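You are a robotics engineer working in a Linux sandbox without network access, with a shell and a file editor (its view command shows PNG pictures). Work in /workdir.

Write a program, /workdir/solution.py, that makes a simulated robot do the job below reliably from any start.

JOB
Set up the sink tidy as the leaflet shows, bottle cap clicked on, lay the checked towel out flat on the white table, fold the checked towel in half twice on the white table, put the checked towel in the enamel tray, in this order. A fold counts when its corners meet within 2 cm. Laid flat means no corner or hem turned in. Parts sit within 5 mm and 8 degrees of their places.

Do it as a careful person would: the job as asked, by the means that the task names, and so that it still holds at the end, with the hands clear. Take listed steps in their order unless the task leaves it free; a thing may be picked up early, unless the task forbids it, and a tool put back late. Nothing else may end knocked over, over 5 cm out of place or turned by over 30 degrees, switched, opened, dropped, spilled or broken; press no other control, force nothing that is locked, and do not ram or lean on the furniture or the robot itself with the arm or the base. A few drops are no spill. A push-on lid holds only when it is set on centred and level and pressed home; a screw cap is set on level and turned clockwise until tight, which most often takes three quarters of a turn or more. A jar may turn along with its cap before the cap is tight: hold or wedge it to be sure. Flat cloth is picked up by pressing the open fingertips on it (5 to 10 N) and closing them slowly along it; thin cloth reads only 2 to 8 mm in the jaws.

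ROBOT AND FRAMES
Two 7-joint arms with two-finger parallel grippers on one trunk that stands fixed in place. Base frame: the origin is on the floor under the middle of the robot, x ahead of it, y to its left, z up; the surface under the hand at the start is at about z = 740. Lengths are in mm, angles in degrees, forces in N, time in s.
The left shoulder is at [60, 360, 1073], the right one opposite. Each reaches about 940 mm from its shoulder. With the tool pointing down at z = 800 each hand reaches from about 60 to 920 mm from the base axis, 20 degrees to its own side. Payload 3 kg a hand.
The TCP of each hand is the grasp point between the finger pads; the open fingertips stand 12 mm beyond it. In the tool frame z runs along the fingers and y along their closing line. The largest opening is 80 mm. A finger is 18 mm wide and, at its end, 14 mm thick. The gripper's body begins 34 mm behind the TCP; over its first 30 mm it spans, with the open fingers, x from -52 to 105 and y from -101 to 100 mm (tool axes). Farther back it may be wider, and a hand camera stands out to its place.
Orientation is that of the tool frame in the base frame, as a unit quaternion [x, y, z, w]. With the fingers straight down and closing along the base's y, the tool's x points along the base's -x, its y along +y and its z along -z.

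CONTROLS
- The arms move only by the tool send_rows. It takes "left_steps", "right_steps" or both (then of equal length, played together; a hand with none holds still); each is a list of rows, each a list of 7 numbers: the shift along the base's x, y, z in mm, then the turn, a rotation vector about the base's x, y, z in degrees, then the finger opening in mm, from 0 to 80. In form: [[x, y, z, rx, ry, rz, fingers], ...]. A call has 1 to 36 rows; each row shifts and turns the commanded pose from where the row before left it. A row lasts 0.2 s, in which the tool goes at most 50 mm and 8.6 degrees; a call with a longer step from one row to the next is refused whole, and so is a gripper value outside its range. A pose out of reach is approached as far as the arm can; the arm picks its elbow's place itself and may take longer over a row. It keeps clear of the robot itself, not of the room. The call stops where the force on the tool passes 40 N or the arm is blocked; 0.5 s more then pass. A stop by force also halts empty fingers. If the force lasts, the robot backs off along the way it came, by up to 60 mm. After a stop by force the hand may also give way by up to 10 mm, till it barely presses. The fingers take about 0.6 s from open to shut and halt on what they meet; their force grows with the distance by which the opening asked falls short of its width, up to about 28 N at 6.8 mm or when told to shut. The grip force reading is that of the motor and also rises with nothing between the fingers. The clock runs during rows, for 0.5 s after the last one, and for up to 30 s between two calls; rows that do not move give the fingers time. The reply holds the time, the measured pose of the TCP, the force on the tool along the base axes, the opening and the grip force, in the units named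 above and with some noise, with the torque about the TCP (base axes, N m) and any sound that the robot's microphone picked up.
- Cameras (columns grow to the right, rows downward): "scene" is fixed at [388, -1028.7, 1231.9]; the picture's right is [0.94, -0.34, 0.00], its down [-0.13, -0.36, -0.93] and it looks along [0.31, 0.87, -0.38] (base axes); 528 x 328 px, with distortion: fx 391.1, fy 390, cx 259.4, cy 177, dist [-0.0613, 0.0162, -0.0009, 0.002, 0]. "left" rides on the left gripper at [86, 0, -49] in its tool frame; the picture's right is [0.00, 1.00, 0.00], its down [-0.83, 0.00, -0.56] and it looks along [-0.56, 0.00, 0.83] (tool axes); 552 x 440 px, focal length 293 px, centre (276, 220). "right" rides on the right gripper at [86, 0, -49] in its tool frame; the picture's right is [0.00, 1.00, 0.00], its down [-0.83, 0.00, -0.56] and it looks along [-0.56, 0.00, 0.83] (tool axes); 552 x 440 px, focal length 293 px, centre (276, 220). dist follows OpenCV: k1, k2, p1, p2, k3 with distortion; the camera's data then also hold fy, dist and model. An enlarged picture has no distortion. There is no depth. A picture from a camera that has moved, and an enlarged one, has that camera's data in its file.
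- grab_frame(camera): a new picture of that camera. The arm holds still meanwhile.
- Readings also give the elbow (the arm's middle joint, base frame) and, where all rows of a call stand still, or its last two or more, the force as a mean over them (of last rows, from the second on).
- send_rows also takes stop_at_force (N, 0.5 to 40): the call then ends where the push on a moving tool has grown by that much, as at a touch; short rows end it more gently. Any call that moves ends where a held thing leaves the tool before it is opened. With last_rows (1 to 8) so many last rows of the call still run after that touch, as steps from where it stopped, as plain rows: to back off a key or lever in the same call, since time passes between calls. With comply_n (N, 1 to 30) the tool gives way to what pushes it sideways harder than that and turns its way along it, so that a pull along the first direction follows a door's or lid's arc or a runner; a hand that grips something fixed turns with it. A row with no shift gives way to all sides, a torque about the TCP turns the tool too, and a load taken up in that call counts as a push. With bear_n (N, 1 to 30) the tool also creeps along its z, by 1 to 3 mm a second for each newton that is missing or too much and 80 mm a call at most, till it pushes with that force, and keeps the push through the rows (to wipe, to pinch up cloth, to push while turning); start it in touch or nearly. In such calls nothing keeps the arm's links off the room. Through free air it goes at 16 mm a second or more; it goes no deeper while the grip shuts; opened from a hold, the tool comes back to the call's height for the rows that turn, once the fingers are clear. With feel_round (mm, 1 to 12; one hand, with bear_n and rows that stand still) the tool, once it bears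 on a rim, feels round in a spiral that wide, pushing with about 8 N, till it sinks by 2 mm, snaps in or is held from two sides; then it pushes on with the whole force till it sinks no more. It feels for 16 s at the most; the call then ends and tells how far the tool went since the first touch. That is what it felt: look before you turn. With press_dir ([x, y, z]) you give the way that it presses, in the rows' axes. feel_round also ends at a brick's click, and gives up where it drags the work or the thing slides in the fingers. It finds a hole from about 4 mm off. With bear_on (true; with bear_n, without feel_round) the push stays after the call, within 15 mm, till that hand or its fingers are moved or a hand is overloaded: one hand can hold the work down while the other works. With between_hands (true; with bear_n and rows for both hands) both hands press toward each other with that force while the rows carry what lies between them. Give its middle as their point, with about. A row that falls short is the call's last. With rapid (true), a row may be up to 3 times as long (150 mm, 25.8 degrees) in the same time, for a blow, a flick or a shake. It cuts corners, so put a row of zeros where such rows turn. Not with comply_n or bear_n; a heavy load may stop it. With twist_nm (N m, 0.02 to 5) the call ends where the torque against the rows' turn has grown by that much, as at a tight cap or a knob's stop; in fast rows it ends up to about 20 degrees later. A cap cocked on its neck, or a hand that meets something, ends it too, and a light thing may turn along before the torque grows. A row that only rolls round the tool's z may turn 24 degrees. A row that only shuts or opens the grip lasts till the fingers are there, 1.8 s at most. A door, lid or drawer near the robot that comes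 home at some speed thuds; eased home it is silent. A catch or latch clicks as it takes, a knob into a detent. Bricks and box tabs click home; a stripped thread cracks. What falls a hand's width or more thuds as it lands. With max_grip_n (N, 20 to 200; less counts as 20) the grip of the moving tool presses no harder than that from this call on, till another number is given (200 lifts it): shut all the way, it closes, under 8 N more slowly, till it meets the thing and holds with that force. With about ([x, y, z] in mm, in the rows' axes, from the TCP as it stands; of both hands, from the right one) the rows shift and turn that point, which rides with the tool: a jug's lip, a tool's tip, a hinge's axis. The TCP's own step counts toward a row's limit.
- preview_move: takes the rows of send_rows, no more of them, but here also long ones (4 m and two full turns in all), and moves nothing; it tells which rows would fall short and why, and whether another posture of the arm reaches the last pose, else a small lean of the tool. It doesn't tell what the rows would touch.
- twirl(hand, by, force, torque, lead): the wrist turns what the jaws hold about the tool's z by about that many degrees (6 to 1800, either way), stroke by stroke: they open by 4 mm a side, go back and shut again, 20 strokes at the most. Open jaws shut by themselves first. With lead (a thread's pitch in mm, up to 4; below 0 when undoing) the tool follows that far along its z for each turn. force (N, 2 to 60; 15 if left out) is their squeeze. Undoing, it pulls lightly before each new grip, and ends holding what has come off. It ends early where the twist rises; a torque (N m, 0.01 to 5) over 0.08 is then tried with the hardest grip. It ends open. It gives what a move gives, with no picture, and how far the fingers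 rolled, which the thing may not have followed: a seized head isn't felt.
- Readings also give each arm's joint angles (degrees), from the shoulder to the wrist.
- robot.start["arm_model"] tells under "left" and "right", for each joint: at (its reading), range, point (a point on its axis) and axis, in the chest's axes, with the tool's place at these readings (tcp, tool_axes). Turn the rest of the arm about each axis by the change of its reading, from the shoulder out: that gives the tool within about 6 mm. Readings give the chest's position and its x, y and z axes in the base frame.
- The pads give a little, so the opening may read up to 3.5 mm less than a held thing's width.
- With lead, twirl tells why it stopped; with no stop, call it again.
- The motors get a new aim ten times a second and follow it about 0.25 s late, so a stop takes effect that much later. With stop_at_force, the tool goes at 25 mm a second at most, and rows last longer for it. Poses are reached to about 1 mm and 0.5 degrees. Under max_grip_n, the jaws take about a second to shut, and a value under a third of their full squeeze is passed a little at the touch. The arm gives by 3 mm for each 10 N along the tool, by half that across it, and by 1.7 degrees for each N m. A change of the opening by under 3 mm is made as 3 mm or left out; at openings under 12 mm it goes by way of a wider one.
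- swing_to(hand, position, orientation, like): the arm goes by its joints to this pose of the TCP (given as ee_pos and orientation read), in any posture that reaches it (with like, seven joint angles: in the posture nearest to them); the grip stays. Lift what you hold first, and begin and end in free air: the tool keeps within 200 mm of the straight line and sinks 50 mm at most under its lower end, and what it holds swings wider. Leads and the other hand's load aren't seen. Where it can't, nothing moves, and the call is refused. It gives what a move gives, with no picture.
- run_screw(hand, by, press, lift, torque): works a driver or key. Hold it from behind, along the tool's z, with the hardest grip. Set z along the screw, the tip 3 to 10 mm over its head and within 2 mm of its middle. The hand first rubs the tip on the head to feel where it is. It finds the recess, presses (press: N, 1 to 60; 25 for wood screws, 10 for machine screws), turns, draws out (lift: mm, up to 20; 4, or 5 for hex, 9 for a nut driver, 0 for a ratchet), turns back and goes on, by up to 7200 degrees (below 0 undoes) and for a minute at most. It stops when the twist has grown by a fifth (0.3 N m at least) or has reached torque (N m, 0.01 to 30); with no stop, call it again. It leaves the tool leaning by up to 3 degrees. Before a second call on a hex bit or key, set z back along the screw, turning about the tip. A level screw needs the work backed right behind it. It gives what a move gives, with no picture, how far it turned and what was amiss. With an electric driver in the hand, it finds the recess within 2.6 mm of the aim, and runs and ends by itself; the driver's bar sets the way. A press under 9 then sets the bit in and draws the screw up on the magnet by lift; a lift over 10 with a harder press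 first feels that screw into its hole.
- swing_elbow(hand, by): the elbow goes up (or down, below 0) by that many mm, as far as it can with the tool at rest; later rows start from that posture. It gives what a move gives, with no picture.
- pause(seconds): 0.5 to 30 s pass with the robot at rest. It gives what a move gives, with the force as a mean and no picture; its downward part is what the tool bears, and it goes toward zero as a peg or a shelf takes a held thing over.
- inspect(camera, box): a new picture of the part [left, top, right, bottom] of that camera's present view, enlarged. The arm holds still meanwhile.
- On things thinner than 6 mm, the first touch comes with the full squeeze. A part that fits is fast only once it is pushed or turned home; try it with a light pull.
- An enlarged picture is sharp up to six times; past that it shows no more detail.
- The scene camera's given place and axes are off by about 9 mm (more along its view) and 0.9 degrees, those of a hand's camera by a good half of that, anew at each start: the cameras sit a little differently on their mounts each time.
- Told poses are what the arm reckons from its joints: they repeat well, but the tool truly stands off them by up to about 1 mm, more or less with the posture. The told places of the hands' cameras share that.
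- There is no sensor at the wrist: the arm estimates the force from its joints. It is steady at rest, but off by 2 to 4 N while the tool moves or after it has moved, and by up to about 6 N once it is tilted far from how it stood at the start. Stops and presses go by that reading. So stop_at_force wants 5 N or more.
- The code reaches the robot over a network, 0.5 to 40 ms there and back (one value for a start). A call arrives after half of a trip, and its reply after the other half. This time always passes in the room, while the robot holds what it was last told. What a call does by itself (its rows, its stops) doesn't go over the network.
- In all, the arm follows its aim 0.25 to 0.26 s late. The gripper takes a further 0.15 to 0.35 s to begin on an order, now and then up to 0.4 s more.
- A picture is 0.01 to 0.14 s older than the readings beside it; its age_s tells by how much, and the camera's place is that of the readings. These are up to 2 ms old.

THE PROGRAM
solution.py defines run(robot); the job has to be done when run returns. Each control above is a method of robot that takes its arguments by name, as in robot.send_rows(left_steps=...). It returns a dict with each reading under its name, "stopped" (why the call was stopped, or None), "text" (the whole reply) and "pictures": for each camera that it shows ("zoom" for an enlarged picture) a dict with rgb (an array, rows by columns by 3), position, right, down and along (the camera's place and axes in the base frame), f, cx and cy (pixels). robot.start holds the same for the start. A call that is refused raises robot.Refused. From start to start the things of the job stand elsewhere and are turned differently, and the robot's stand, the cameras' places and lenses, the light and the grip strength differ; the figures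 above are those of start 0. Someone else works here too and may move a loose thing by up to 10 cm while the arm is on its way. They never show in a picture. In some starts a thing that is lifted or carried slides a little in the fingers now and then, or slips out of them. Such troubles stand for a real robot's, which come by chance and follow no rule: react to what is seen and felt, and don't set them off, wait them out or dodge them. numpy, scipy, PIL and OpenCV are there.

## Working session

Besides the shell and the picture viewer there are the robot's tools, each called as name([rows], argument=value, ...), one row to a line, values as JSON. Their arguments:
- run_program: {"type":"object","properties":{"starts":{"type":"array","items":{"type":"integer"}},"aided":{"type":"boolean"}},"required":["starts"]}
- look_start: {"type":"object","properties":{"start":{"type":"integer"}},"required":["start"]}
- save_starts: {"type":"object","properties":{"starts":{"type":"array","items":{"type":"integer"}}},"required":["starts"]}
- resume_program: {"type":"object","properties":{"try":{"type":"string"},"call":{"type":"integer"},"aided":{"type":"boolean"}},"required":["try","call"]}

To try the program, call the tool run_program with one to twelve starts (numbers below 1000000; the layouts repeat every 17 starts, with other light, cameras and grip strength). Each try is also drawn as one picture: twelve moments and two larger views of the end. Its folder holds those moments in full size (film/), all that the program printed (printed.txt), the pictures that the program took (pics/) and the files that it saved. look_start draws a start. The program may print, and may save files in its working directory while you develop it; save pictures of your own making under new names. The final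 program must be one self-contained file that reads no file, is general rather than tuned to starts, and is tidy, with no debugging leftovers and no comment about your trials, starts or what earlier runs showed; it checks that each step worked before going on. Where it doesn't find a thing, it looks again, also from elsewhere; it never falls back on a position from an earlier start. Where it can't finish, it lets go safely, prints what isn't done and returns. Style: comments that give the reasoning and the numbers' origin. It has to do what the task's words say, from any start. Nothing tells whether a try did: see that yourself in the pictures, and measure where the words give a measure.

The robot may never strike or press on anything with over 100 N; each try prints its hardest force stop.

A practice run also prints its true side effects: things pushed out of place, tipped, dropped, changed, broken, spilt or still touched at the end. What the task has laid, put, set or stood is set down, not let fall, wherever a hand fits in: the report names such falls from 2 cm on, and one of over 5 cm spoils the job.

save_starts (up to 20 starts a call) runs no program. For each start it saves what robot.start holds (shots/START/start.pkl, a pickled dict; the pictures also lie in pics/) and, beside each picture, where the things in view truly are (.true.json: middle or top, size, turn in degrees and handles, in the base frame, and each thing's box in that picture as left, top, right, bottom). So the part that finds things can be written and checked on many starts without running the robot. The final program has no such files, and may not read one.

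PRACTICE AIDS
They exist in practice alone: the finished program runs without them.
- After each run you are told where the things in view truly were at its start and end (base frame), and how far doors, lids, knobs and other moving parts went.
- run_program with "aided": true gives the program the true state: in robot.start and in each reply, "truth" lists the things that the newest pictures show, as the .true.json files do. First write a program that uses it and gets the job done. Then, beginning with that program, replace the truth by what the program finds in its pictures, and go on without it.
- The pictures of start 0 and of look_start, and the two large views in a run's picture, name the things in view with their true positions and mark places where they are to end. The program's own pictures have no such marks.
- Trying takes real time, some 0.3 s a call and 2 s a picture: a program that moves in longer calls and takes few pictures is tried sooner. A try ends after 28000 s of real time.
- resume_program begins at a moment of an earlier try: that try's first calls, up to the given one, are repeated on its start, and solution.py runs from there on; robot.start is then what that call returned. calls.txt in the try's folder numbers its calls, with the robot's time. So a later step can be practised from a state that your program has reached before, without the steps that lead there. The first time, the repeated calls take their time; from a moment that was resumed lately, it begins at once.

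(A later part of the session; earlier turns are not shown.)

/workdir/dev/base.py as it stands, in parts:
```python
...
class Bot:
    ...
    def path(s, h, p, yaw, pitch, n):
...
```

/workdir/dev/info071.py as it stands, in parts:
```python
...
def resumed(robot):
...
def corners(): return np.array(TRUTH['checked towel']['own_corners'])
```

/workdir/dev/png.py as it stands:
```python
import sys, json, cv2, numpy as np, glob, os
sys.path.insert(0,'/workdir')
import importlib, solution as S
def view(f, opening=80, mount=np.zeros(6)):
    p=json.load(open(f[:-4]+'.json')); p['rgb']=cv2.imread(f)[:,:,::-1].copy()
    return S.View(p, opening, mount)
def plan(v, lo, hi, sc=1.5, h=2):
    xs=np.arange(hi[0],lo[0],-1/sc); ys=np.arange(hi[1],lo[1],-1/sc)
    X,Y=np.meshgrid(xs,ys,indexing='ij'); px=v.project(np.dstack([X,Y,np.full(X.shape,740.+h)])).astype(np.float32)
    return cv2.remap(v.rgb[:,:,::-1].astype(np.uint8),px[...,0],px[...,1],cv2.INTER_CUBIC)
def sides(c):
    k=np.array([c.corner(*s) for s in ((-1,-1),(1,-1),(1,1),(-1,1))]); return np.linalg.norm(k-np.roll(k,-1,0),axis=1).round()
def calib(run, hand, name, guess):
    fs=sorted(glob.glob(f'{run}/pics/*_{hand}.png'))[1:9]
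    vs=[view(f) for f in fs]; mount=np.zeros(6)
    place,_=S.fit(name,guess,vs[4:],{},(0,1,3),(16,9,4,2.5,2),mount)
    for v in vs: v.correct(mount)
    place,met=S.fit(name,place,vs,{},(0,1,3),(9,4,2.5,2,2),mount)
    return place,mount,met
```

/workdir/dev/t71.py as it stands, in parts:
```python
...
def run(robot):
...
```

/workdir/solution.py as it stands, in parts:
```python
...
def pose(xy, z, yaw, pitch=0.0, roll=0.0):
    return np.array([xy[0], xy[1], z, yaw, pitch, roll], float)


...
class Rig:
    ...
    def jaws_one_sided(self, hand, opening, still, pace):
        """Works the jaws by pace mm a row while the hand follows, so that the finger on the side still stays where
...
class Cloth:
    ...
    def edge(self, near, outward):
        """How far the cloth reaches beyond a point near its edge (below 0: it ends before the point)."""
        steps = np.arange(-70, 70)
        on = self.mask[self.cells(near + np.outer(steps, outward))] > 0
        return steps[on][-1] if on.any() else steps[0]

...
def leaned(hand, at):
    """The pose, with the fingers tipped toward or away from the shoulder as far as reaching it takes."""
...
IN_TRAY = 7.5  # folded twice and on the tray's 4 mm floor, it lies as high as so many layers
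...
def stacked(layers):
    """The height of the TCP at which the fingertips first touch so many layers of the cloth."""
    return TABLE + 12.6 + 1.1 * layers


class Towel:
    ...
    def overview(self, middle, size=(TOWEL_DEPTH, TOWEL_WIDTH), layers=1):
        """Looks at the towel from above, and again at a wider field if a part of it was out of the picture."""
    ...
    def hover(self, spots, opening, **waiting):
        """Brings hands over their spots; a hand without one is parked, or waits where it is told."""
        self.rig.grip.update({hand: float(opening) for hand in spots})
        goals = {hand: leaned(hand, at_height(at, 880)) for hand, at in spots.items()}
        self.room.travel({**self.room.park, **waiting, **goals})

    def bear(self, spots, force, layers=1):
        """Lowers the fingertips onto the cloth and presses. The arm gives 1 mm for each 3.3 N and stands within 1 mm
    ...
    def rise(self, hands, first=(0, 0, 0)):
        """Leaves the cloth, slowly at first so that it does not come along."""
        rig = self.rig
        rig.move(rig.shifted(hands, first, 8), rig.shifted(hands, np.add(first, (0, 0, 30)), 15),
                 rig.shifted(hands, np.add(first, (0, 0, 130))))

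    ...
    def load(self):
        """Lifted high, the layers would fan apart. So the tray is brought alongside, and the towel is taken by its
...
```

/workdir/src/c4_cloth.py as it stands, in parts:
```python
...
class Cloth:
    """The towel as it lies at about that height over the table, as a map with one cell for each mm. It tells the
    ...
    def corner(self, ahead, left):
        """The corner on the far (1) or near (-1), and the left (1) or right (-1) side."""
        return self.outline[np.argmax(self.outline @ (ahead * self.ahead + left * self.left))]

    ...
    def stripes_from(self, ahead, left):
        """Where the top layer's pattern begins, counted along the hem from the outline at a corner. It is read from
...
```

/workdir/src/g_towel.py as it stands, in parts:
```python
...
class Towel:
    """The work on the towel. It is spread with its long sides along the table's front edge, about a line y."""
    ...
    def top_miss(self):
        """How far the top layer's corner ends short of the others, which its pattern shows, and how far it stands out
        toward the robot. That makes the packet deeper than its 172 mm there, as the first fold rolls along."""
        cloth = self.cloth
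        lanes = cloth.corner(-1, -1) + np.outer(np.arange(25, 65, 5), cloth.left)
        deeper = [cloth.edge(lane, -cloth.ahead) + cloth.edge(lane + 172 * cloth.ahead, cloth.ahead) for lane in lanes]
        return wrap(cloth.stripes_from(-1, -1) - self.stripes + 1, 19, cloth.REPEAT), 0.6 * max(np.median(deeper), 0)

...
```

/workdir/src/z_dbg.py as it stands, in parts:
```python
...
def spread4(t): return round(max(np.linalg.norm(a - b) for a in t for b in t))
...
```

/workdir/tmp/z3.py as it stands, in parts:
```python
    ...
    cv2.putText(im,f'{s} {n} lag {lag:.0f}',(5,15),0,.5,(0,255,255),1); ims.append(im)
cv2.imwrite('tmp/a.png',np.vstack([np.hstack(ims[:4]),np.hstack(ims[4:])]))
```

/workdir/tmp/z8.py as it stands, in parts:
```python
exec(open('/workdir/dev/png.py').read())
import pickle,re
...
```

View /workdir/tmp/a119.png

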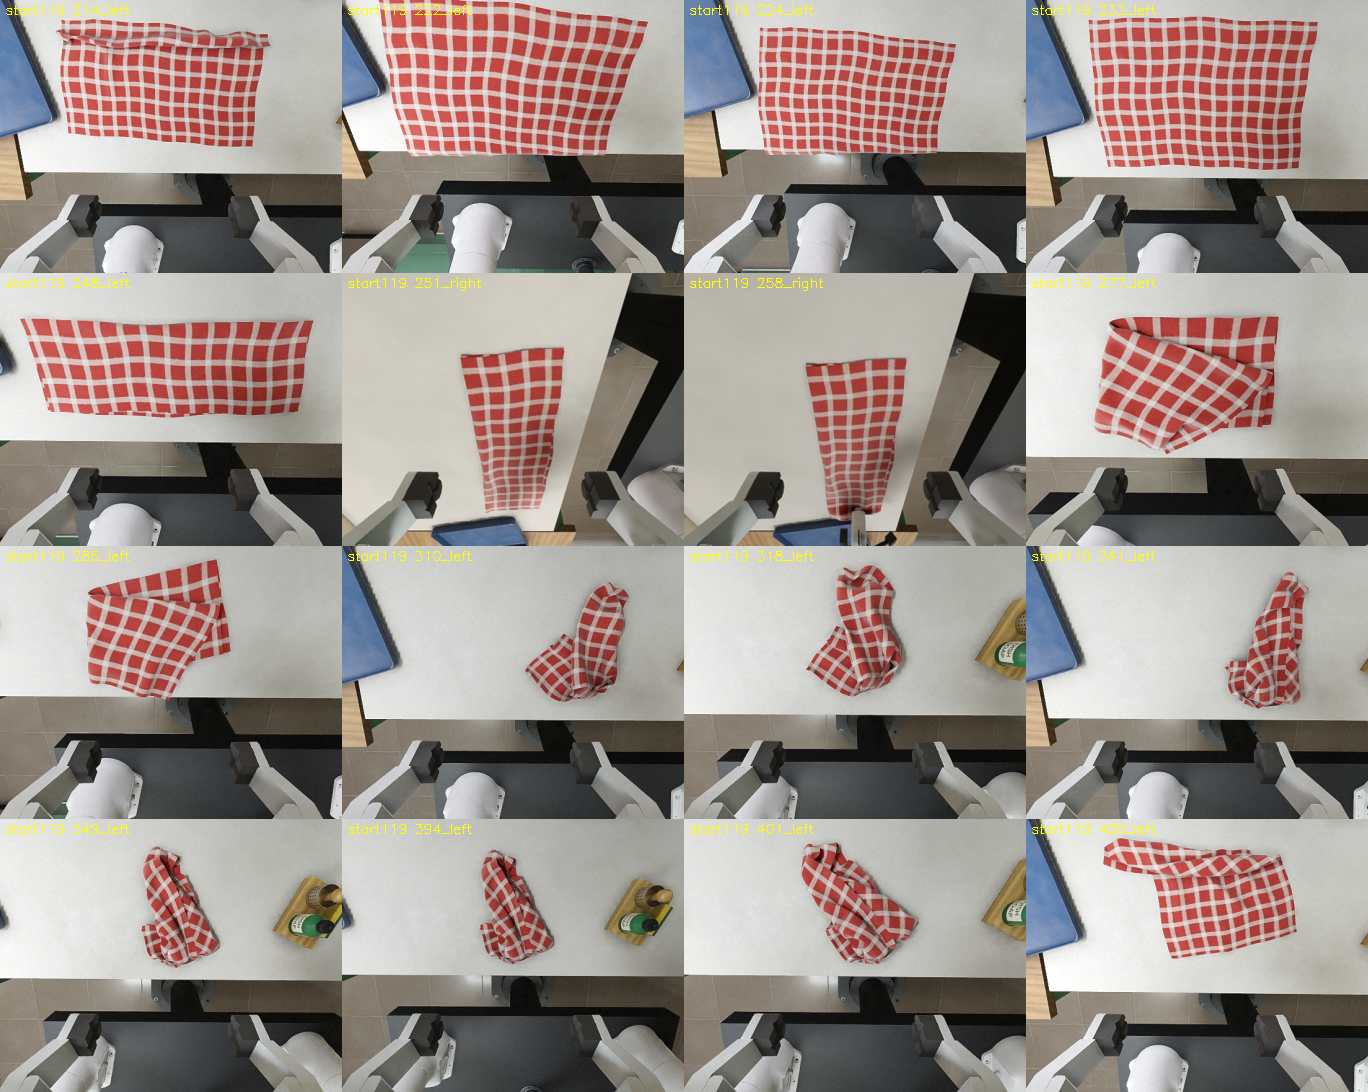

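View /workdir/tmp/a117.png

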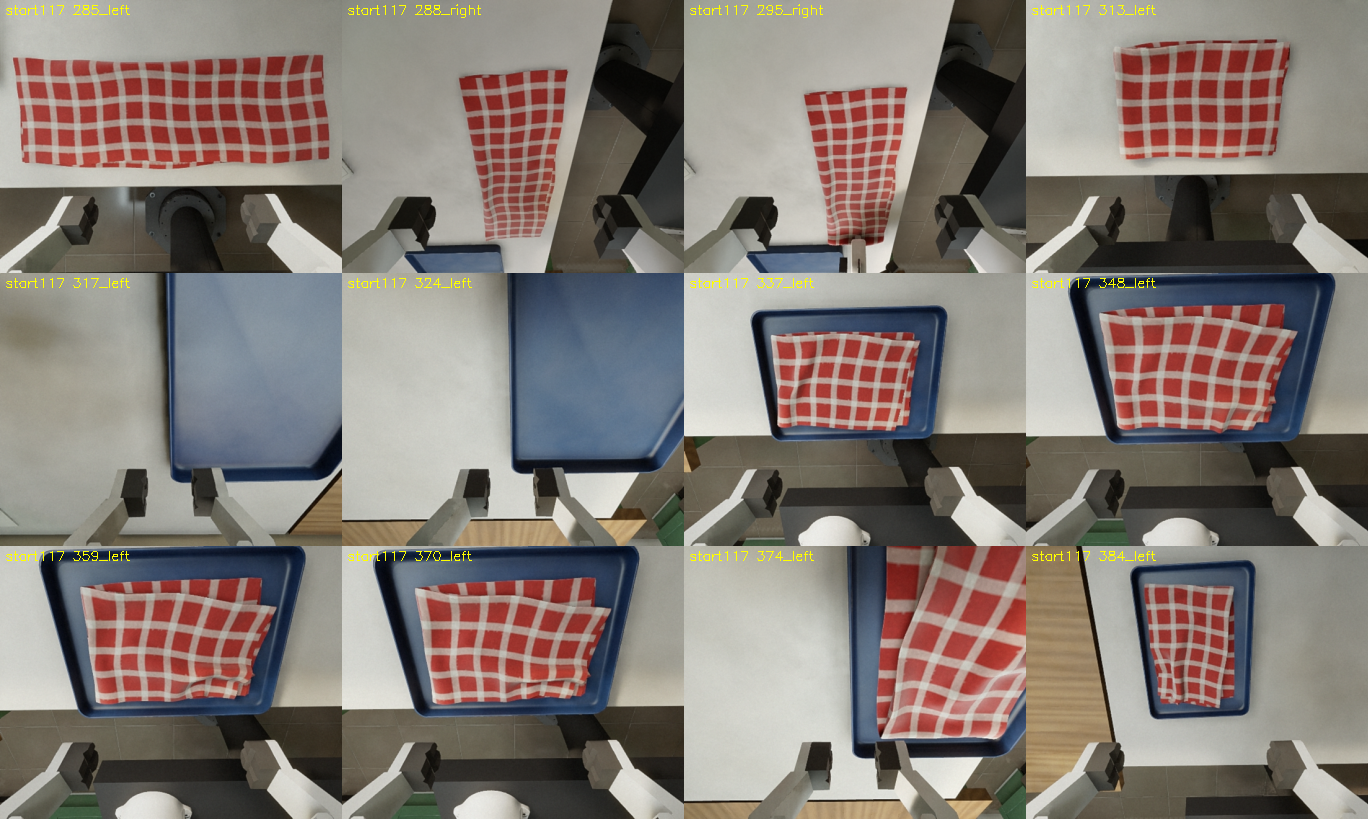

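View /workdir/tmp/a122.png

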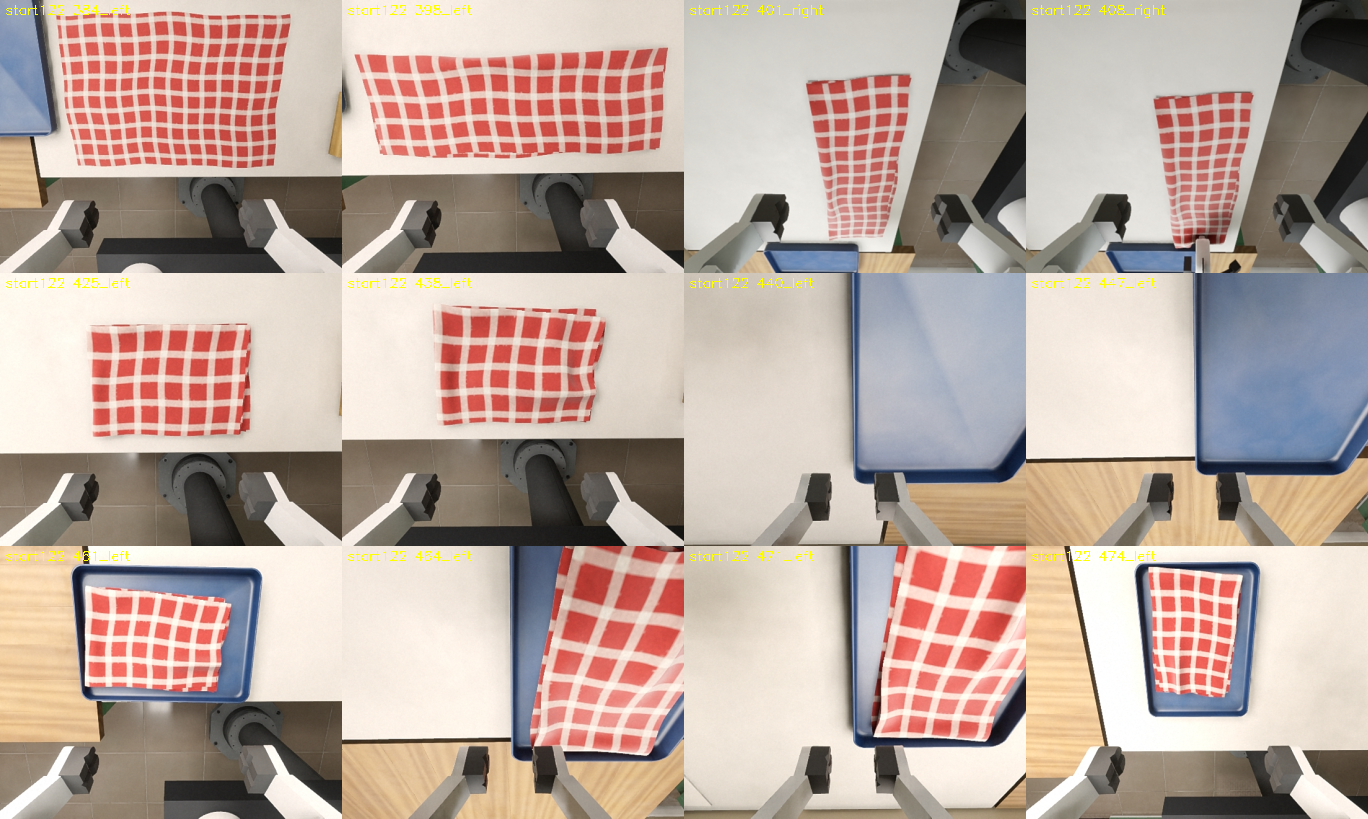

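```bash
cd /workdir && ls runs/076_start119 runs/076_start119/film; sed -n 215,262p runs/076_start119/calls.txt | tr '\n' ';'; cat src/c4_cloth.py; cat src/b_rig.py | sed -n 1,175p
```

```text
runs/076_start119:
calls.txt
film
film.png
pics
printed.txt
solution.py

runs/076_start119/film:
00_0s.png
01_30s.png
02_81s.png
03_107s.png
04_150s.png
05_191s.png
06_271s.png
07_349s.png
08_490s.png
09_612s.png
10_804s.png
11_866s.png
215 409.3 s grab_frame;216 411.6 s send_rows;217 413.5 s send_rows;218 414.4 s send_rows;219 418.0 s send_rows;220 420.1 s send_rows;221 420.1 s grab_frame;222 423.2 s send_rows;223 430.1 s send_rows;224 431.8 s send_rows;225 433.5 s send_rows;226 437.6 s send_rows;227 439.2 s swing_to;228 441.1 s send_rows;229 442.8 s send_rows;230 447.7 s send_rows;231 452.8 s send_rows;232 458.1 s send_rows;233 463.3 s send_rows;234 465.2 s send_rows;235 469.8 s send_rows;236 471.4 s swing_to;237 472.6 s swing_to;238 472.7 s grab_frame;239 477.6 s send_rows;240 479.7 s send_rows;241 481.4 s send_rows;242 483.7 s send_rows;243 485.6 s send_rows;244 490.2 s send_rows;245 490.2 s grab_frame;246 494.3 s send_rows;247 496.4 s send_rows;248 498.1 s send_rows;249 501.4 s send_rows;250 502.2 s send_rows;251 503.5 s send_rows;252 505.4 s send_rows;253 507.4 s send_rows;254 509.7 s send_rows;255 511.3 s send_rows;256 514.8 s send_rows;257 516.2 s send_rows;258 517.6 s send_rows;259 519.1 s send_rows;260 520.5 s send_rows;261 523.2 s send_rows;262 524.3 s send_rows;# ---- Seeing the towel ----

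class Cloth:
    """The towel as it lies at about that height over the table, as a map with one cell for each mm. It tells the
    outline, the size along and across its sides, how many checks show, and whether all of it was in the picture."""
    ORIGIN, SHAPE = np.array([150, -450]), (900, 1250)
    REPEAT = 41  # of the pattern

    def __init__(self, view, height=2):
        plan = np.indices(self.SHAPE) + self.ORIGIN[:, None, None]
        pixels = view.project(np.dstack([*plan, np.full(self.SHAPE, TABLE + height)]))
        self.seen = sample(view.free, pixels) > 0.99
        self.redness = redness = sample(view.colour('red'), pixels) * self.seen
        # Glare pales the red, so the checks are told from the stripes by the deepest red around them.
        red = (redness > np.maximum(0.05, 0.5 * cv2.dilate(redness, np.ones((41, 41), np.uint8)).clip(0, 0.4)))
        red = cv2.morphologyEx(red.astype(np.uint8), cv2.MORPH_OPEN, np.ones((3, 3), np.uint8))
        # The pale stripes between the red checks are 12 mm wide.
        whole = cv2.morphologyEx(red | (redness > 0.12), cv2.MORPH_CLOSE, np.ones((19, 19), np.uint8))
        outlines = cv2.findContours(whole, cv2.RETR_EXTERNAL, cv2.CHAIN_APPROX_NONE)[0]
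        self.mask = np.zeros(self.SHAPE, np.uint8)
        self.area = 0
        if outlines:
            outline = max(outlines, key=cv2.contourArea)
            cv2.fillPoly(self.mask, [outline], 1)
            self.area = int(self.mask.sum())
            self.outline = (outline[:, 0, ::-1] + self.ORIGIN).astype(float)
            self.middle = np.array(ndimage.center_of_mass(self.mask)) + self.ORIGIN
            areas = cv2.connectedComponentsWithStats(red & self.mask)[2][:, cv2.CC_STAT_AREA]
            usual = np.median(areas[areas > 300])  # a whole check seems 25 to 29 mm square, depending on the light
            self.checks = np.count_nonzero(np.abs(areas / usual - 1) < 0.22)
            self.whole = self.seen[cv2.dilate(self.mask, np.ones((7, 7), np.uint8)) > 0].all()
            self.turn = wrap(-cv2.minAreaRect(outline)[2], 0, 90)
            self.ahead, self.left = heading(self.turn), heading(self.turn + 90)
            self.size = np.ptp(self.outline @ np.c_[self.ahead, self.left], axis=0)

    def corner(self, ahead, left):
        """The corner on the far (1) or near (-1), and the left (1) or right (-1) side."""
        return self.outline[np.argmax(self.outline @ (ahead * self.ahead + left * self.left))]

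    def side_from(self, corner, roughly):
        """The direction of the side that runs from a corner roughly that way."""
        away = self.outline - corner
        ring = away[np.abs(np.linalg.norm(away, axis=1) - 65) < 2]
        return unit(ring[np.argmax(ring @ roughly)]) if len(ring) else roughly

    def cells(self, points):
        cells = np.clip(np.round(points - self.ORIGIN).astype(int), 0, np.subtract(self.SHAPE, 1))
        return cells[..., 0], cells[..., 1]

    def edge(self, near, outward):
        """How far the cloth reaches beyond a point near its edge (below 0: it ends before the point)."""
        steps = np.arange(-70, 70)
        on = self.mask[self.cells(near + np.outer(steps, outward))] > 0
        return steps[on][-1] if on.any() else steps[0]

    def spot_along(self, near, outward, opening, inset=10):
        """Where fingers that close along the edge stand with both tips on the cloth."""
        along = np.array([-outward[1], outward[0]])
        reach = min(self.edge(near + side * (opening / 2 + 2) * along, outward) for side in (-1, 0, 1))
        return near + (reach - inset) * outward

    def stripes_from(self, ahead, left):
        """Where the top layer's pattern begins, counted along the hem from the outline at a corner. It is read from
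        one repeat that lies far enough in to be on the top layer."""
        outward = left * self.left
        lanes = self.corner(ahead, left) - np.outer(np.arange(5, 45), ahead * self.ahead)
        lanes += np.median([self.edge(lane, outward) for lane in lanes]) * outward
        steps = 30 + np.arange(self.REPEAT)
        wave = self.redness[self.cells(lanes[:, None] - np.outer(steps, outward))].mean(axis=0)
        return np.angle(wave @ np.exp(2j * np.pi * steps / self.REPEAT)) / (2 * np.pi) * self.REPEAT
# ---- Moving the robot ----

class Rig:
    """The robot, with the newest readings and the pose each hand was last told."""

    def __init__(self, robot):
        self.robot = robot
        self.state = dict(robot.start)
        self.aim = {hand: self.measured(hand) for hand in HANDS}
        self.grip = {hand: min(80.0, self.width(hand)) for hand in HANDS}
        self.heard = ''

    def call(self, name, **arguments):
        reply = getattr(self.robot, name)(**arguments)
        self.state.update(reply)
        self.heard += reply.get('heard') or ''
        if reply.get('heard'): log('   HEARD', reply['heard'])  #D
        return reply

    def measured(self, hand):
        at = np.array(self.state[hand + '_ee_pos'], float)
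        turn = Rotation.from_quat(self.state[hand + '_orientation']) * FINGERS_DOWN.inv()
        yaw, pitch, roll = turn.as_euler('ZYX', degrees=True)
        return pose(at, at[2], wrap(yaw, middle_yaw(hand, at)), pitch, roll)

    def force(self, hand):
        return np.array(self.state[hand + '_wrist_force'], float)

    def width(self, hand):
        return self.state[hand + '_grip_width']

    def rows(self, legs, turn_step=8.2):
        """Rows along straight legs; a leg is a dict of goals by hand, with its step in mm a row. The usual steps stay
        just inside a row's limits of 50 mm and 8.6 degrees."""
        hands = [hand for hand in HANDS if any(hand in leg for leg in legs)]
        at = {hand: self.aim[hand] for hand in hands}
        rows = {hand: [] for hand in hands}
        for leg in legs:
            way = {hand: leg.get(hand, at[hand]) - at[hand] for hand in hands}
            count = max(max(np.linalg.norm(w[:3]) / leg.get('step', 45), np.abs(w[3:]).sum() / turn_step, 1)
                        for w in way.values())
            count = int(np.ceil(count))
            for hand in hands:
                for _ in range(count):
                    goal = at[hand] + way[hand] / count
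                    turn = (attitude(goal) * attitude(at[hand]).inv()).as_rotvec(degrees=True)
                    rows[hand].append([float(v) for v in (*(goal - at[hand])[:3], *turn, self.grip[hand])])
                    at[hand] = goal
        for hand in hands:  # the arm follows late, and is to be at rest when the call returns
            rows[hand].append([0.0] * 6 + [self.grip[hand]])
        return rows, at

    def move(self, *legs, **options):
        """Runs the legs, 36 rows to a call; returns why the motion ended early, or None. A hand that has come within
        a few mm of its goal is counted as there, so that the readings' small errors do not add up."""
        rows, goals = self.rows(legs)
        stopped = None
        for first in range(0, len(next(iter(rows.values()))), 36):
            steps = {hand + '_steps': rows[hand][first:first + 36] for hand in rows}
            reply = self.call('send_rows', **steps, **options)
            stopped = reply['stopped'] or ('short' if 'short by' in reply['text'] else None)
            if stopped == 'short': log('   SHORT', np.round(list(goals.values())).tolist(), [l[:10] + l[62:150] for l in reply['text'].split('\n') if 'short' in l])  #D
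            elif stopped and 'as was asked' not in stopped: log('   STOP', stopped[:90], np.round([self.measured(h) for h in goals]).tolist())  #D
            if stopped:
                break
        misses = {hand: np.linalg.norm(self.measured(hand)[:3] - goal[:3]) for hand, goal in goals.items()}
        if stopped == 'short' and max(misses.values()) < 10:
            stopped = None
        for hand, goal in goals.items():
            self.aim[hand] = goal if misses[hand] < 6 and not stopped else self.measured(hand)
        return stopped

    def reaches(self, hand, poses):
        """Whether the arm could go through the poses; nothing moves."""
        rows = self.rows([{hand: at, 'step': 200} for at in poses], 40)[0][hand]
        try:
            text = self.robot.preview_move(**{hand + '_steps': rows})['text']
        except self.robot.Refused:
            return False
        log('   preview', len(rows), text[:200].replace('\n', ' '))  #D
        return 'short by' not in text

    def go(self, hand, goal, step=45, **options):
        return self.move({hand: goal, 'step': step}, **options)

    def shifted(self, hands, by, step=45):
        return {**{hand: self.aim[hand] + np.r_[by, 0, 0, 0] for hand in hands}, 'step': step}

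    def shift(self, hands, by, step=45, **options):
        return self.move(self.shifted(hands, by, step), **options)

    def trim(self, hand):
        """A pose is reached only to a mm or two and half a degree, but the readings show what is missing."""
        goal = self.aim[hand]
        was = (self.measured(hand) - goal)[[0, 1, 4, 5]].round(1)  #D
        for _ in range(2):
            miss = (self.measured(hand) - goal) * [1, 1, 0, 0, 1, 1]
            if np.linalg.norm(miss[:2]) > 0.4 or np.linalg.norm(miss[4:]) > 0.2:
                self.aim[hand] = goal + miss
                self.go(hand, goal)
        log('   trim', was, (self.measured(hand) - goal)[[0, 1, 4, 5]].round(1))  #D

    def swing(self, hand, goal):
        """Goes by the joints, to the posture with the elbow on top; tells whether there was a way."""
        try:
            self.call('swing_to', hand=hand, position=goal[:3].tolist(), like=upright_joints(hand, goal).tolist(),
                      orientation=attitude(goal).as_quat().tolist())
        except self.robot.Refused:
            log('   swing refused', hand, np.round(goal).tolist())  #D
            return False
        self.aim[hand] = goal if np.linalg.norm(self.measured(hand)[:3] - goal[:3]) < 6 else self.measured(hand)
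        return True

    def unwind(self, hand):
        """Long runs of rows let the elbow drift sideways, toward the joints' stops; this sets it upright."""
        drift = np.array(self.state[hand + '_joint angles']) - upright_joints(hand, self.aim[hand])
        if np.abs(drift[[0, 2]]).max() > 22:
            self.swing(hand, self.aim[hand])

    def jaws(self, hands, opening, **options):
        self.grip.update({hand: float(opening) for hand in hands})
        steps = {hand + '_steps': [[0.0] * 6 + [float(opening)]] for hand in hands}
        return self.call('send_rows', **steps, **options)['stopped']

    def open_slowly(self, hand, opening):
        self.grip[hand] = float(opening)
        steps = [[0.0] * 6 + [float(width)] for width in np.linspace(6, opening, 9)]
        if self.call('send_rows', **{hand + '_steps': steps}, max_grip_n=200)['stopped']:
            self.jaws([hand], opening)

    def jaws_one_sided(self, hand, opening, still, pace):
        """Works the jaws by pace mm a row while the hand follows, so that the finger on the side still stays where
        it is. The gripper answers about a row later than the arm, so one of them is given a row's start."""
        first = self.grip[hand]
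        count = int(np.ceil(abs(opening - first) / pace))
        shares = np.clip(np.arange(count + 4) / count, 0, 1)
        later = np.r_[0, shares[:-1]]
        moves, widths = (shares, later) if opening < first else (later, shares)
        way = (first - opening) / 2 * still
        steps = [[*map(float, share * way), 0.0, 0.0, 0.0, 0.0, float(first + width * (opening - first))]
                 for share, width in zip(np.diff(moves), widths[1:])]
        stopped = self.call('send_rows', **{hand + '_steps': steps}, max_grip_n=200)['stopped']
        if stopped: log('   STOP one-sided', stopped[:90])  #D
        self.aim[hand] = self.measured(hand) if stopped else self.aim[hand] + np.r_[way, 0, 0, 0, 0]
        self.grip[hand] = float(opening)
        if stopped:  # a wad that collapses in the jaws is taken for a loss, and ends the call
            self.jaws([hand], opening)


def middle_yaw(hand, xy):
    """The yaw at the middle of the last joint's range (-209 to 119 degrees)."""
    return bearing(xy[:2] - SHOULDER[hand]) + (45 if hand == 'right' else -45)


def wrist_of(hand, at):
    """The wrist from the shoulder. By the arm model it lies 210 mm behind the TCP and 88 mm to the near side."""
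    axis = attitude(at).apply([0, 0, 1])
    arm = at[:3] - 210 * axis - np.r_[SHOULDER[hand], SHOULDER_HEIGHT]
    return arm - 88 * unit(arm - (arm @ axis) * axis)


def upright_joints(hand, at):
    """Roughly the joint angles for a pose with the elbow on top. By the arm model the links are 327 and 393 mm long,
    and their cranks add 14.6 and 26.8 degrees to the readings."""
    wrist = wrist_of(hand, at)
    span = np.clip(np.linalg.norm(wrist), 220, 715)
    shoulder = (np.degrees(np.arccos(wrist[2] / np.linalg.norm(wrist)))
                - np.degrees(np.arccos((327 ** 2 + span ** 2 - 393 ** 2) / (2 * 327 * span))) - 14.6)
    elbow = 26.8 + np.degrees(np.arccos((span ** 2 - 327 ** 2 - 393 ** 2) / (2 * 327 * 393)))
    lean = at[4] * np.cos(np.radians(at[3] - bearing(wrist)))
    mirror = 1 if hand == 'right' else -1
    return np.array([mirror * bearing(wrist), shoulder, 0, elbow, 0, 180 - shoulder - elbow + lean,
                     mirror * (bearing(wrist) - at[3])])
```

```bash
cd /workdir && cat > tmp/pl.py <<'EOF'
exec(open('dev/png.py').read())
ims=[]
for s,n,l in [(117,313,4),(117,337,7.5),(117,348,7.5),(117,359,7.5),(122,425,4),(122,438,4),(122,461,7.5),(119,277,4)]:
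    v=view(f'runs/076_start{s}/pics/{n}_left.png'); c=S.Cloth(v,1+1.4*l)
    k=c.corner(-1,-1); print(s,n,k.round(),c.size.round(),round(c.turn,1))
    im=plan(v,k+[-30,-40],k+[200,160],2,1+1.4*l); cv2.putText(im,f'{s} {n}',(5,14),0,.5,(0,255,255),1); ims.append(im[:455,:395])
cv2.imwrite('tmp/a.png',np.vstack([np.hstack(ims[:4]),np.hstack(ims[4:])]))
EOF
python3 tmp/pl.py
```

```text
117 313 [ 397. -152.] [181. 260.] 0.7
117 337 [383. 201.] [187. 267.] -1.9
117 348 [390. 201.] [196. 261.] -1.4
117 359 [393. 187.] [183. 268.] 1.6
122 425 [446.  22.] [178. 259.] 0.6
122 438 [439.  24.] [181. 251.] -1.1
122 461 [429. 389.] [183. 255.] -4.7
119 277 [380.  10.] [219. 294.] 0.3
```

View /workdir/tmp/a.png

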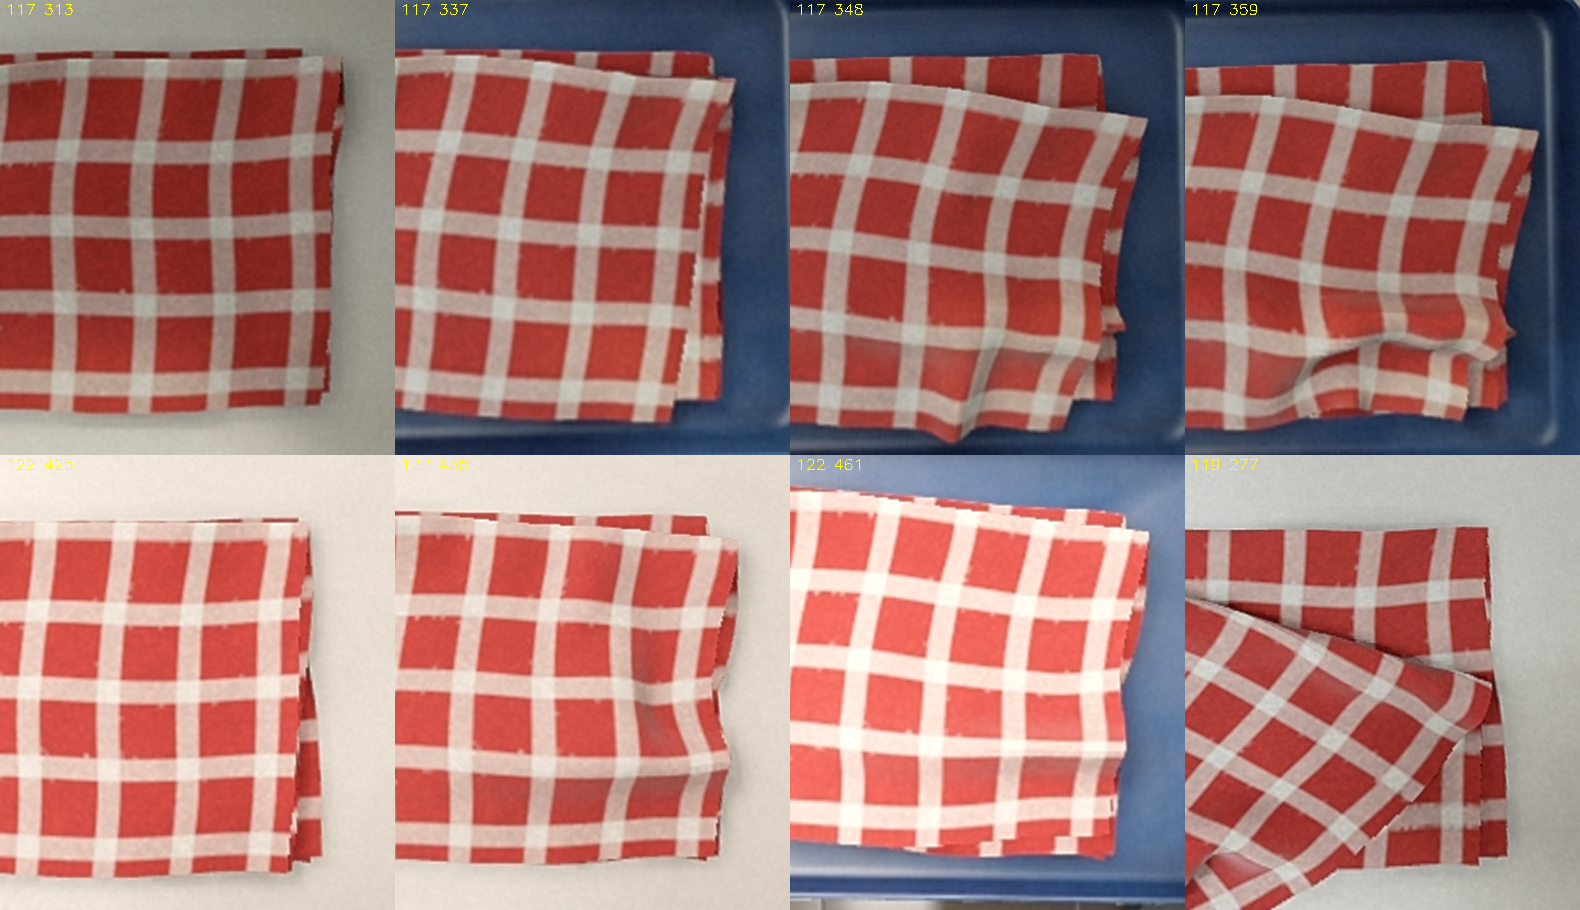

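```bash
cd /workdir && cat dev/t71.py | head -40; cat > tmp/st.py <<'EOF'
exec(open('dev/png.py').read())
from multiprocessing import Pool
def job(run):
    fs=sorted(glob.glob(run+'/pics/*_left.png'))[-16:]
    out=[];stripes=None;ims=[];intray=False;n=0
    for f in fs:
        v=view(f)
        if v.eye[2]<1030: 
            if n: intray=True
            continue
        try: c=S.Cloth(v,2.4)
        except Exception: continue
        if not c.area: continue
        if c.size.min()>330 and c.size.max()>490: stripes=c.stripes_from(1,1); n=0; out=[]; continue
        if stripes is not None and 160<c.size[0]<230 and 230<c.size[1]<310:
            l=7.5 if intray else 4
            c=S.Cloth(v,1+1.4*l); t=S.Towel.__new__(S.Towel); t.cloth=c; t.stripes=stripes
            lag,skew=t.top_miss(); out.append(f"{'T' if intray else 't'}{os.path.basename(f)[:3]} {lag:.0f},{skew:.0f}"); n+=1
            if intray and not ims:
                im=plan(v,c.middle-[110,150],c.middle+[110,150],1,1+1.4*l)[:219,:299].copy(); cv2.putText(im,run[-3:]+' '+out[-1],(5,14),0,.5,(0,255,255),1); ims.append(im)
    return run[-3:],out,ims
runs=sorted(glob.glob('runs/071_*')+glob.glob('runs/076_*'))
res=Pool(4).map(job,runs); ims=[]
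for r,o,i in res: print(r,' | '.join(o)); ims+=i
while len(ims)%5: ims.append(ims[0]*0)
cv2.imwrite('tmp/a.png',np.vstack([np.hstack(ims[i:i+5]) for i in range(0,len(ims),5)]))
EOF
time python3 tmp/st.py; nproc
```

```text
def free_corners(self):
    cloth, rig = self.cloth, self.rig
    ends = {hand: cloth.corner(1, side) - 80 * cloth.ahead - 70 * side * cloth.left for hand, side in SIDES}
    middle, turn = (ends['left'] + ends['right']) / 2, bearing(ends['left'] - ends['right'])
    half = np.linalg.norm(ends['left'] - middle)
    self.pinch({hand: pair(middle, stacked(0), half, turn, 0)[hand] for hand in HANDS}, 60, 8)
    self.carry(pair(middle, 900, half, turn, 15)); T(self, 'lifted'); snap(rig, 'scene', 'sc')
    self.carry(pair(middle, 850, half, turn, 15), pair(middle - 70 * cloth.ahead, 769, half - 65, turn, 12))
    rig.jaws(HANDS, 40, max_grip_n=20)
    self.rise(HANDS)
    self.overview(cloth.middle, cloth.size + 20)
def pat(self, layers, z):
    cloth, rig = self.cloth, self.rig
    corner = cloth.corner(-1, -1)
    at = lambda s, a, z, step: {'left': leaned('left', pose(corner + s * cloth.left + a * cloth.ahead, z, cloth.turn - 90)), 'step': step}
    self.hover({'left': at(70, 25, 0, 0)['left']}, 0)
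    rig.move(at(70, 25, 800, 40), at(70, 25, z + 8, 12), at(70, 25, z, 4), at(5, 9, z, 8), at(5, 9, z + 30, 10))
    self.rise(['left']); self.overview(cloth.middle, (230, 320), layers)
def show(tag): c = corners(); print(tag, spread4(c), (c - c[1])[[0, 3, 2]].astype(int).tolist(), end='; ')
def run(robot):
    room, towel, s, stage = resumed(robot); rig = room.rig
    c = corners()
    if s == 108:
        towel.overview(c[:, :2].mean(0))
        free_corners(towel); print('freed', sides(corners()), end='; ')
        towel.draw_near(); towel.spread(26); towel.smooth(); print(towel.lies_flat(), sides(corners()))
    elif s == 107:
        towel.overview(c[1, :2] + [88, 128], (230, 320), 4); show('before')
        towel.load(); show('load'); towel.even_out(IN_TRAY); show('even')
    elif s == 101:
        towel.overview(W['tray'][:2], (270, 360), IN_TRAY); show('before'); print(towel.top_miss())
        for z in (766, 762, 759): pat(towel, IN_TRAY, z); show(f'pat{z}')
101 t284 10,2 | T306 9,4
102 t290 21,3 | T308 7,7 | T311 6,8 | T313 5,9
103 t309 10,2 | T332 17,4 | T343 17,3
104 t352 6,1 | T375 4,1
105 t277 5,0 | T301 21,0
106 t255 12,6 | T280 20,7
107 t265 7,0 | T290 30,11 | T317 18,5 | T319 12,5 | T322 38,5
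108 
109 t266 8,2 | T288 25,2
110 t276 3,0 | T299 17,0
111 t302 19,1
112 t312 16,4 | t324 5,0
113 t271 4,0 | T293 16,0
114 t283 14,2 | t294 3,3 | T316 20,7
115 t276 2,0 | T299 8,0
116 t269 8,2 | T291 20,7
117 t313 4,3 | T337 22,8
118 t270 5,2 | T292 15,5
119 
120 t298 17,0 | t311 3,0 | T333 12,0
121 t413 4,2 | T434 30,5
122 t425 18,2 | t438 1,0 | T461 5,1
123 t277 3,0 | T301 3,0
124 t413 6,1 | T436 11,0
2
real	0m18.319s
user	0m30.625s
sys	0m3.798s
```

View /workdir/tmp/a.png

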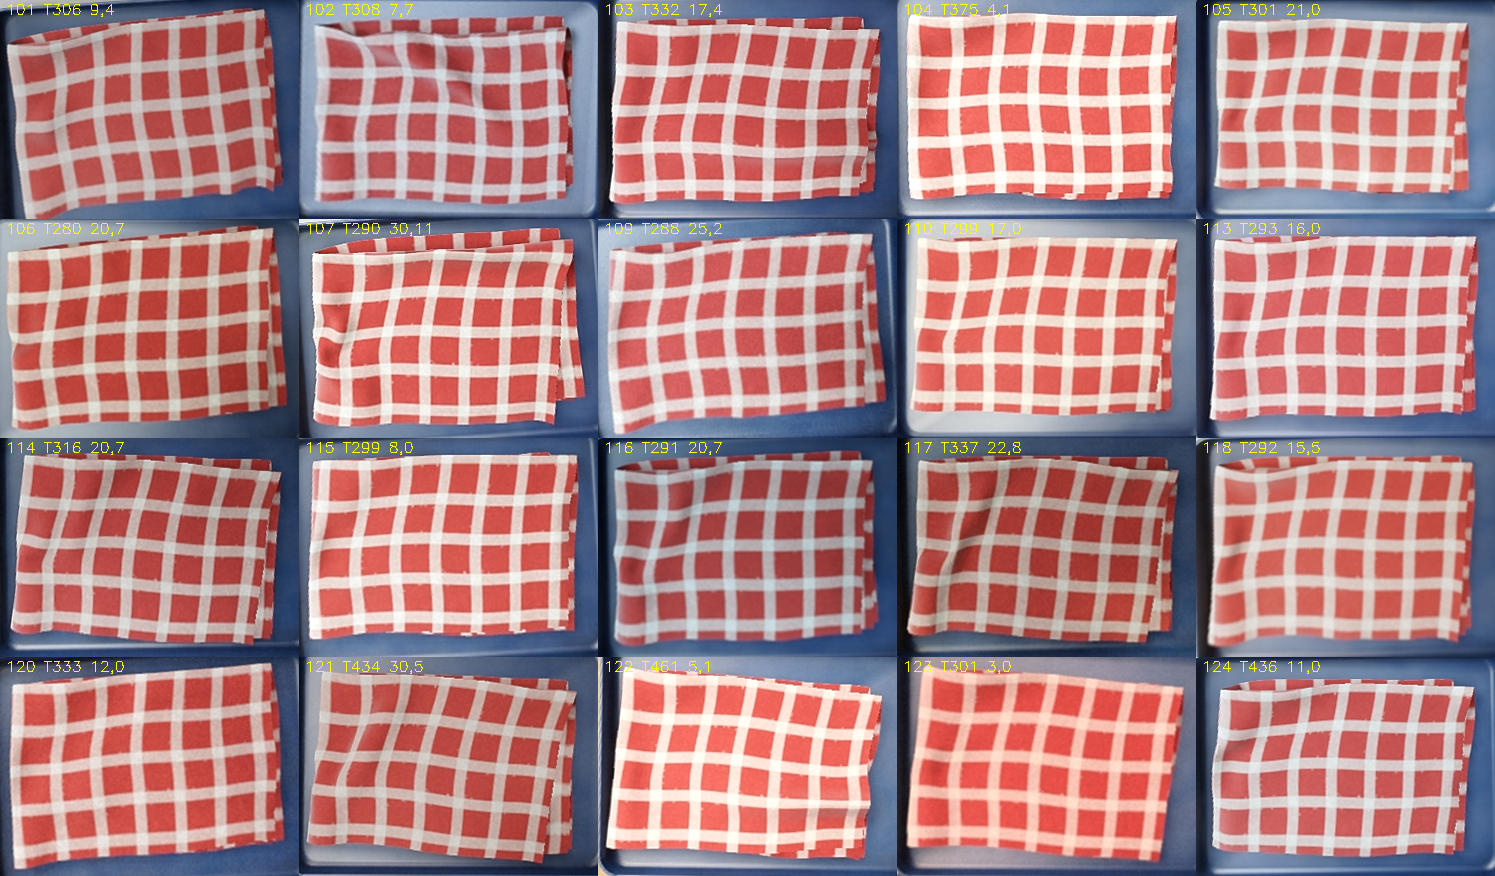

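```bash
cd /workdir && cp solution.py tmp/release076.py && cat dev/mk.sh && cat > dev/t76.py <<'EOF'
def push_top(self, layers, force, roll=2):
    cloth, rig = self.cloth, self.rig
    lag, skew = self.top_miss()
    opening = lag + 9
    lane = cloth.corner(-1, -1) + 26 * cloth.ahead
    middle = lane + (5 + opening / 2 - cloth.edge(lane, -cloth.left)) * cloth.left
    spot = {'left': leaned('left', pose(middle, stacked(0), cloth.turn)) + np.r_[np.zeros(5), roll]}
    self.hover(spot, opening)
    self.bear(spot, force, layers - 0.5)
    z = rig.aim['left'][2]
    rig.jaws_one_sided('left', 14, -cloth.left, 3)
    print(f'[lag {lag:.0f},{skew:.0f} z {z:.1f}]', end=' ')
    self.rise(['left'])
    self.overview(cloth.middle, (230, 320), layers)
def show(tag): c = corners(); print(tag, spread4(c), (c - c[1])[[0, 3, 2]].astype(int).tolist(), end='; ')
def run(robot):
    room, towel, s, stage = resumed(robot); rig = room.rig
    c = corners()
    towel.overview(c[1, :2] + [88, 128], (230, 320), 4); show('before')
    towel.load(); show('load')
    for force in (4, 7):
        if towel.top_miss()[0] < 10: break
        push_top(towel, IN_TRAY, force); show(f'push{force}')
    print(towel.top_miss())
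EOF
dev/mk.sh info071 t76
```

```text
#!/bin/bash
cd /workdir; F=""; for a in "$@"; do F="$F dev/$a.py"; done; cat src/[a-y]*.py src/z_dbg.py $F > solution.py; python3 -m py_compile solution.py; date
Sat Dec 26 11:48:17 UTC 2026
```

resume_program(try="071_start107", call=228, aided=true)

```text
start 107: the program ran to its end; ended at 579 s after 54 calls; force stops 0; side effects: none; picture: runs/077_start107/film.png
truly, at the start (base frame, mm): sink tidy middle [578.0, -408.0, 756.0], turned -125.0 degrees; dish sponge middle [714.0, -125.0, 769.0], turned -77.0 degrees; brush cup middle [398.0, -261.0, 773.0], turned -160.0 degrees; pot brush middle [499.0, -164.0, 790.0], turned -48.0 degrees; soap bottle middle [594.0, -224.0, 797.0], turned 150.0 degrees; bottle cap middle [346.0, -396.0, 753.0], turned 93.0 degrees; checked towel middle [568.0, 117.0, 753.0], its own corners [[387.0, 52.0, 741.0], [702.0, -34.0, 741.0], [747.0, 177.0, 747.0], [433.0, 268.0, 741.0]], 39% lying open; white table top [675.0, 70.0, 740.0], turned 90.0 degrees; towel tray top [567.0, 452.0, 744.0], turned -97.0 degrees; enamel tray middle [567.0, 452.0, 754.0], turned -97.0 degrees; sink tidy leaflet middle [869.0, -265.0, 873.0], turned -87.0 degrees
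truly, at the end (base frame, mm): sink tidy middle [578.0, -408.0, 756.0], turned -125.0 degrees; dish sponge middle [608.0, -431.0, 775.0], turned -125.0 degrees; brush cup middle [588.0, -367.0, 779.0], turned 155.0 degrees; pot brush middle [587.0, -367.0, 800.0], turned -54.0 degrees; soap bottle middle [543.0, -431.0, 803.0], turned -125.0 degrees; bottle cap middle [543.0, -431.0, 860.0], turned 87.0 degrees; checked towel middle [457.0, 310.0, 748.0], its own corners [[388.0, 175.0, 747.0], [386.0, 176.0, 745.0], [383.0, 187.0, 754.0], [388.0, 175.0, 749.0]], 27% lying open; white table top [675.0, 70.0, 740.0], turned 90.0 degrees; towel tray top [456.0, 309.0, 744.0], turned -178.0 degrees; enamel tray middle [456.0, 309.0, 754.0], turned -178.0 degrees
before 13 [[2, -3, 1], [2, -9, 4], [3, -3, 12]]; load 19 [[1, -1], [-3, 14], [1, -1]]; load 19 [[1, -1, 2], [1, -1, 5], [-3, 14, 12]]; [lag 18,4 z 758.6] push4 14 [[2, -1, 2], [2, -1, 4], [-3, 10, 10]]; [lag 12,3 z 758.8] push7 15 [[2, -1, 2], [2, -1, 4], [-3, 11, 9]]; (np.float64(12.738231976416586), np.float64(2.6999999999999997))
```

```bash
cd /workdir && ls runs/077_start107/pics | grep png | tr '\n' ' '; cat > tmp/pl.py <<'EOF'
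exec(open('dev/png.py').read())
ims=[]
for f in sorted(glob.glob(sys.argv[1]+'/pics/*_left.png')):
    v=view(f)
    if v.eye[2]<1000: continue
    c=S.Cloth(v,11)
    if not c.area or not 150<c.size[0]<230: continue
    k=c.corner(-1,-1)
    im=plan(v,k+[-30,-40],k+[200,160],2,11)[:455,:395].copy(); cv2.putText(im,f[-12:],(5,14),0,.5,(0,255,255),1); ims.append(im)
while len(ims)%4: ims.append(ims[0]*0)
cv2.imwrite('tmp/a.png',np.vstack([np.hstack(ims[i:i+4]) for i in range(0,len(ims),4)]))
EOF
python3 tmp/pl.py runs/077_start107
```

```text
267_left.png 268_scene.png 271_left.png 273_left.png 275_left.png 277_left.png 279_left.png 283_left.png 290_left.png 304_left.png 315_left.png 325_left.png 
```

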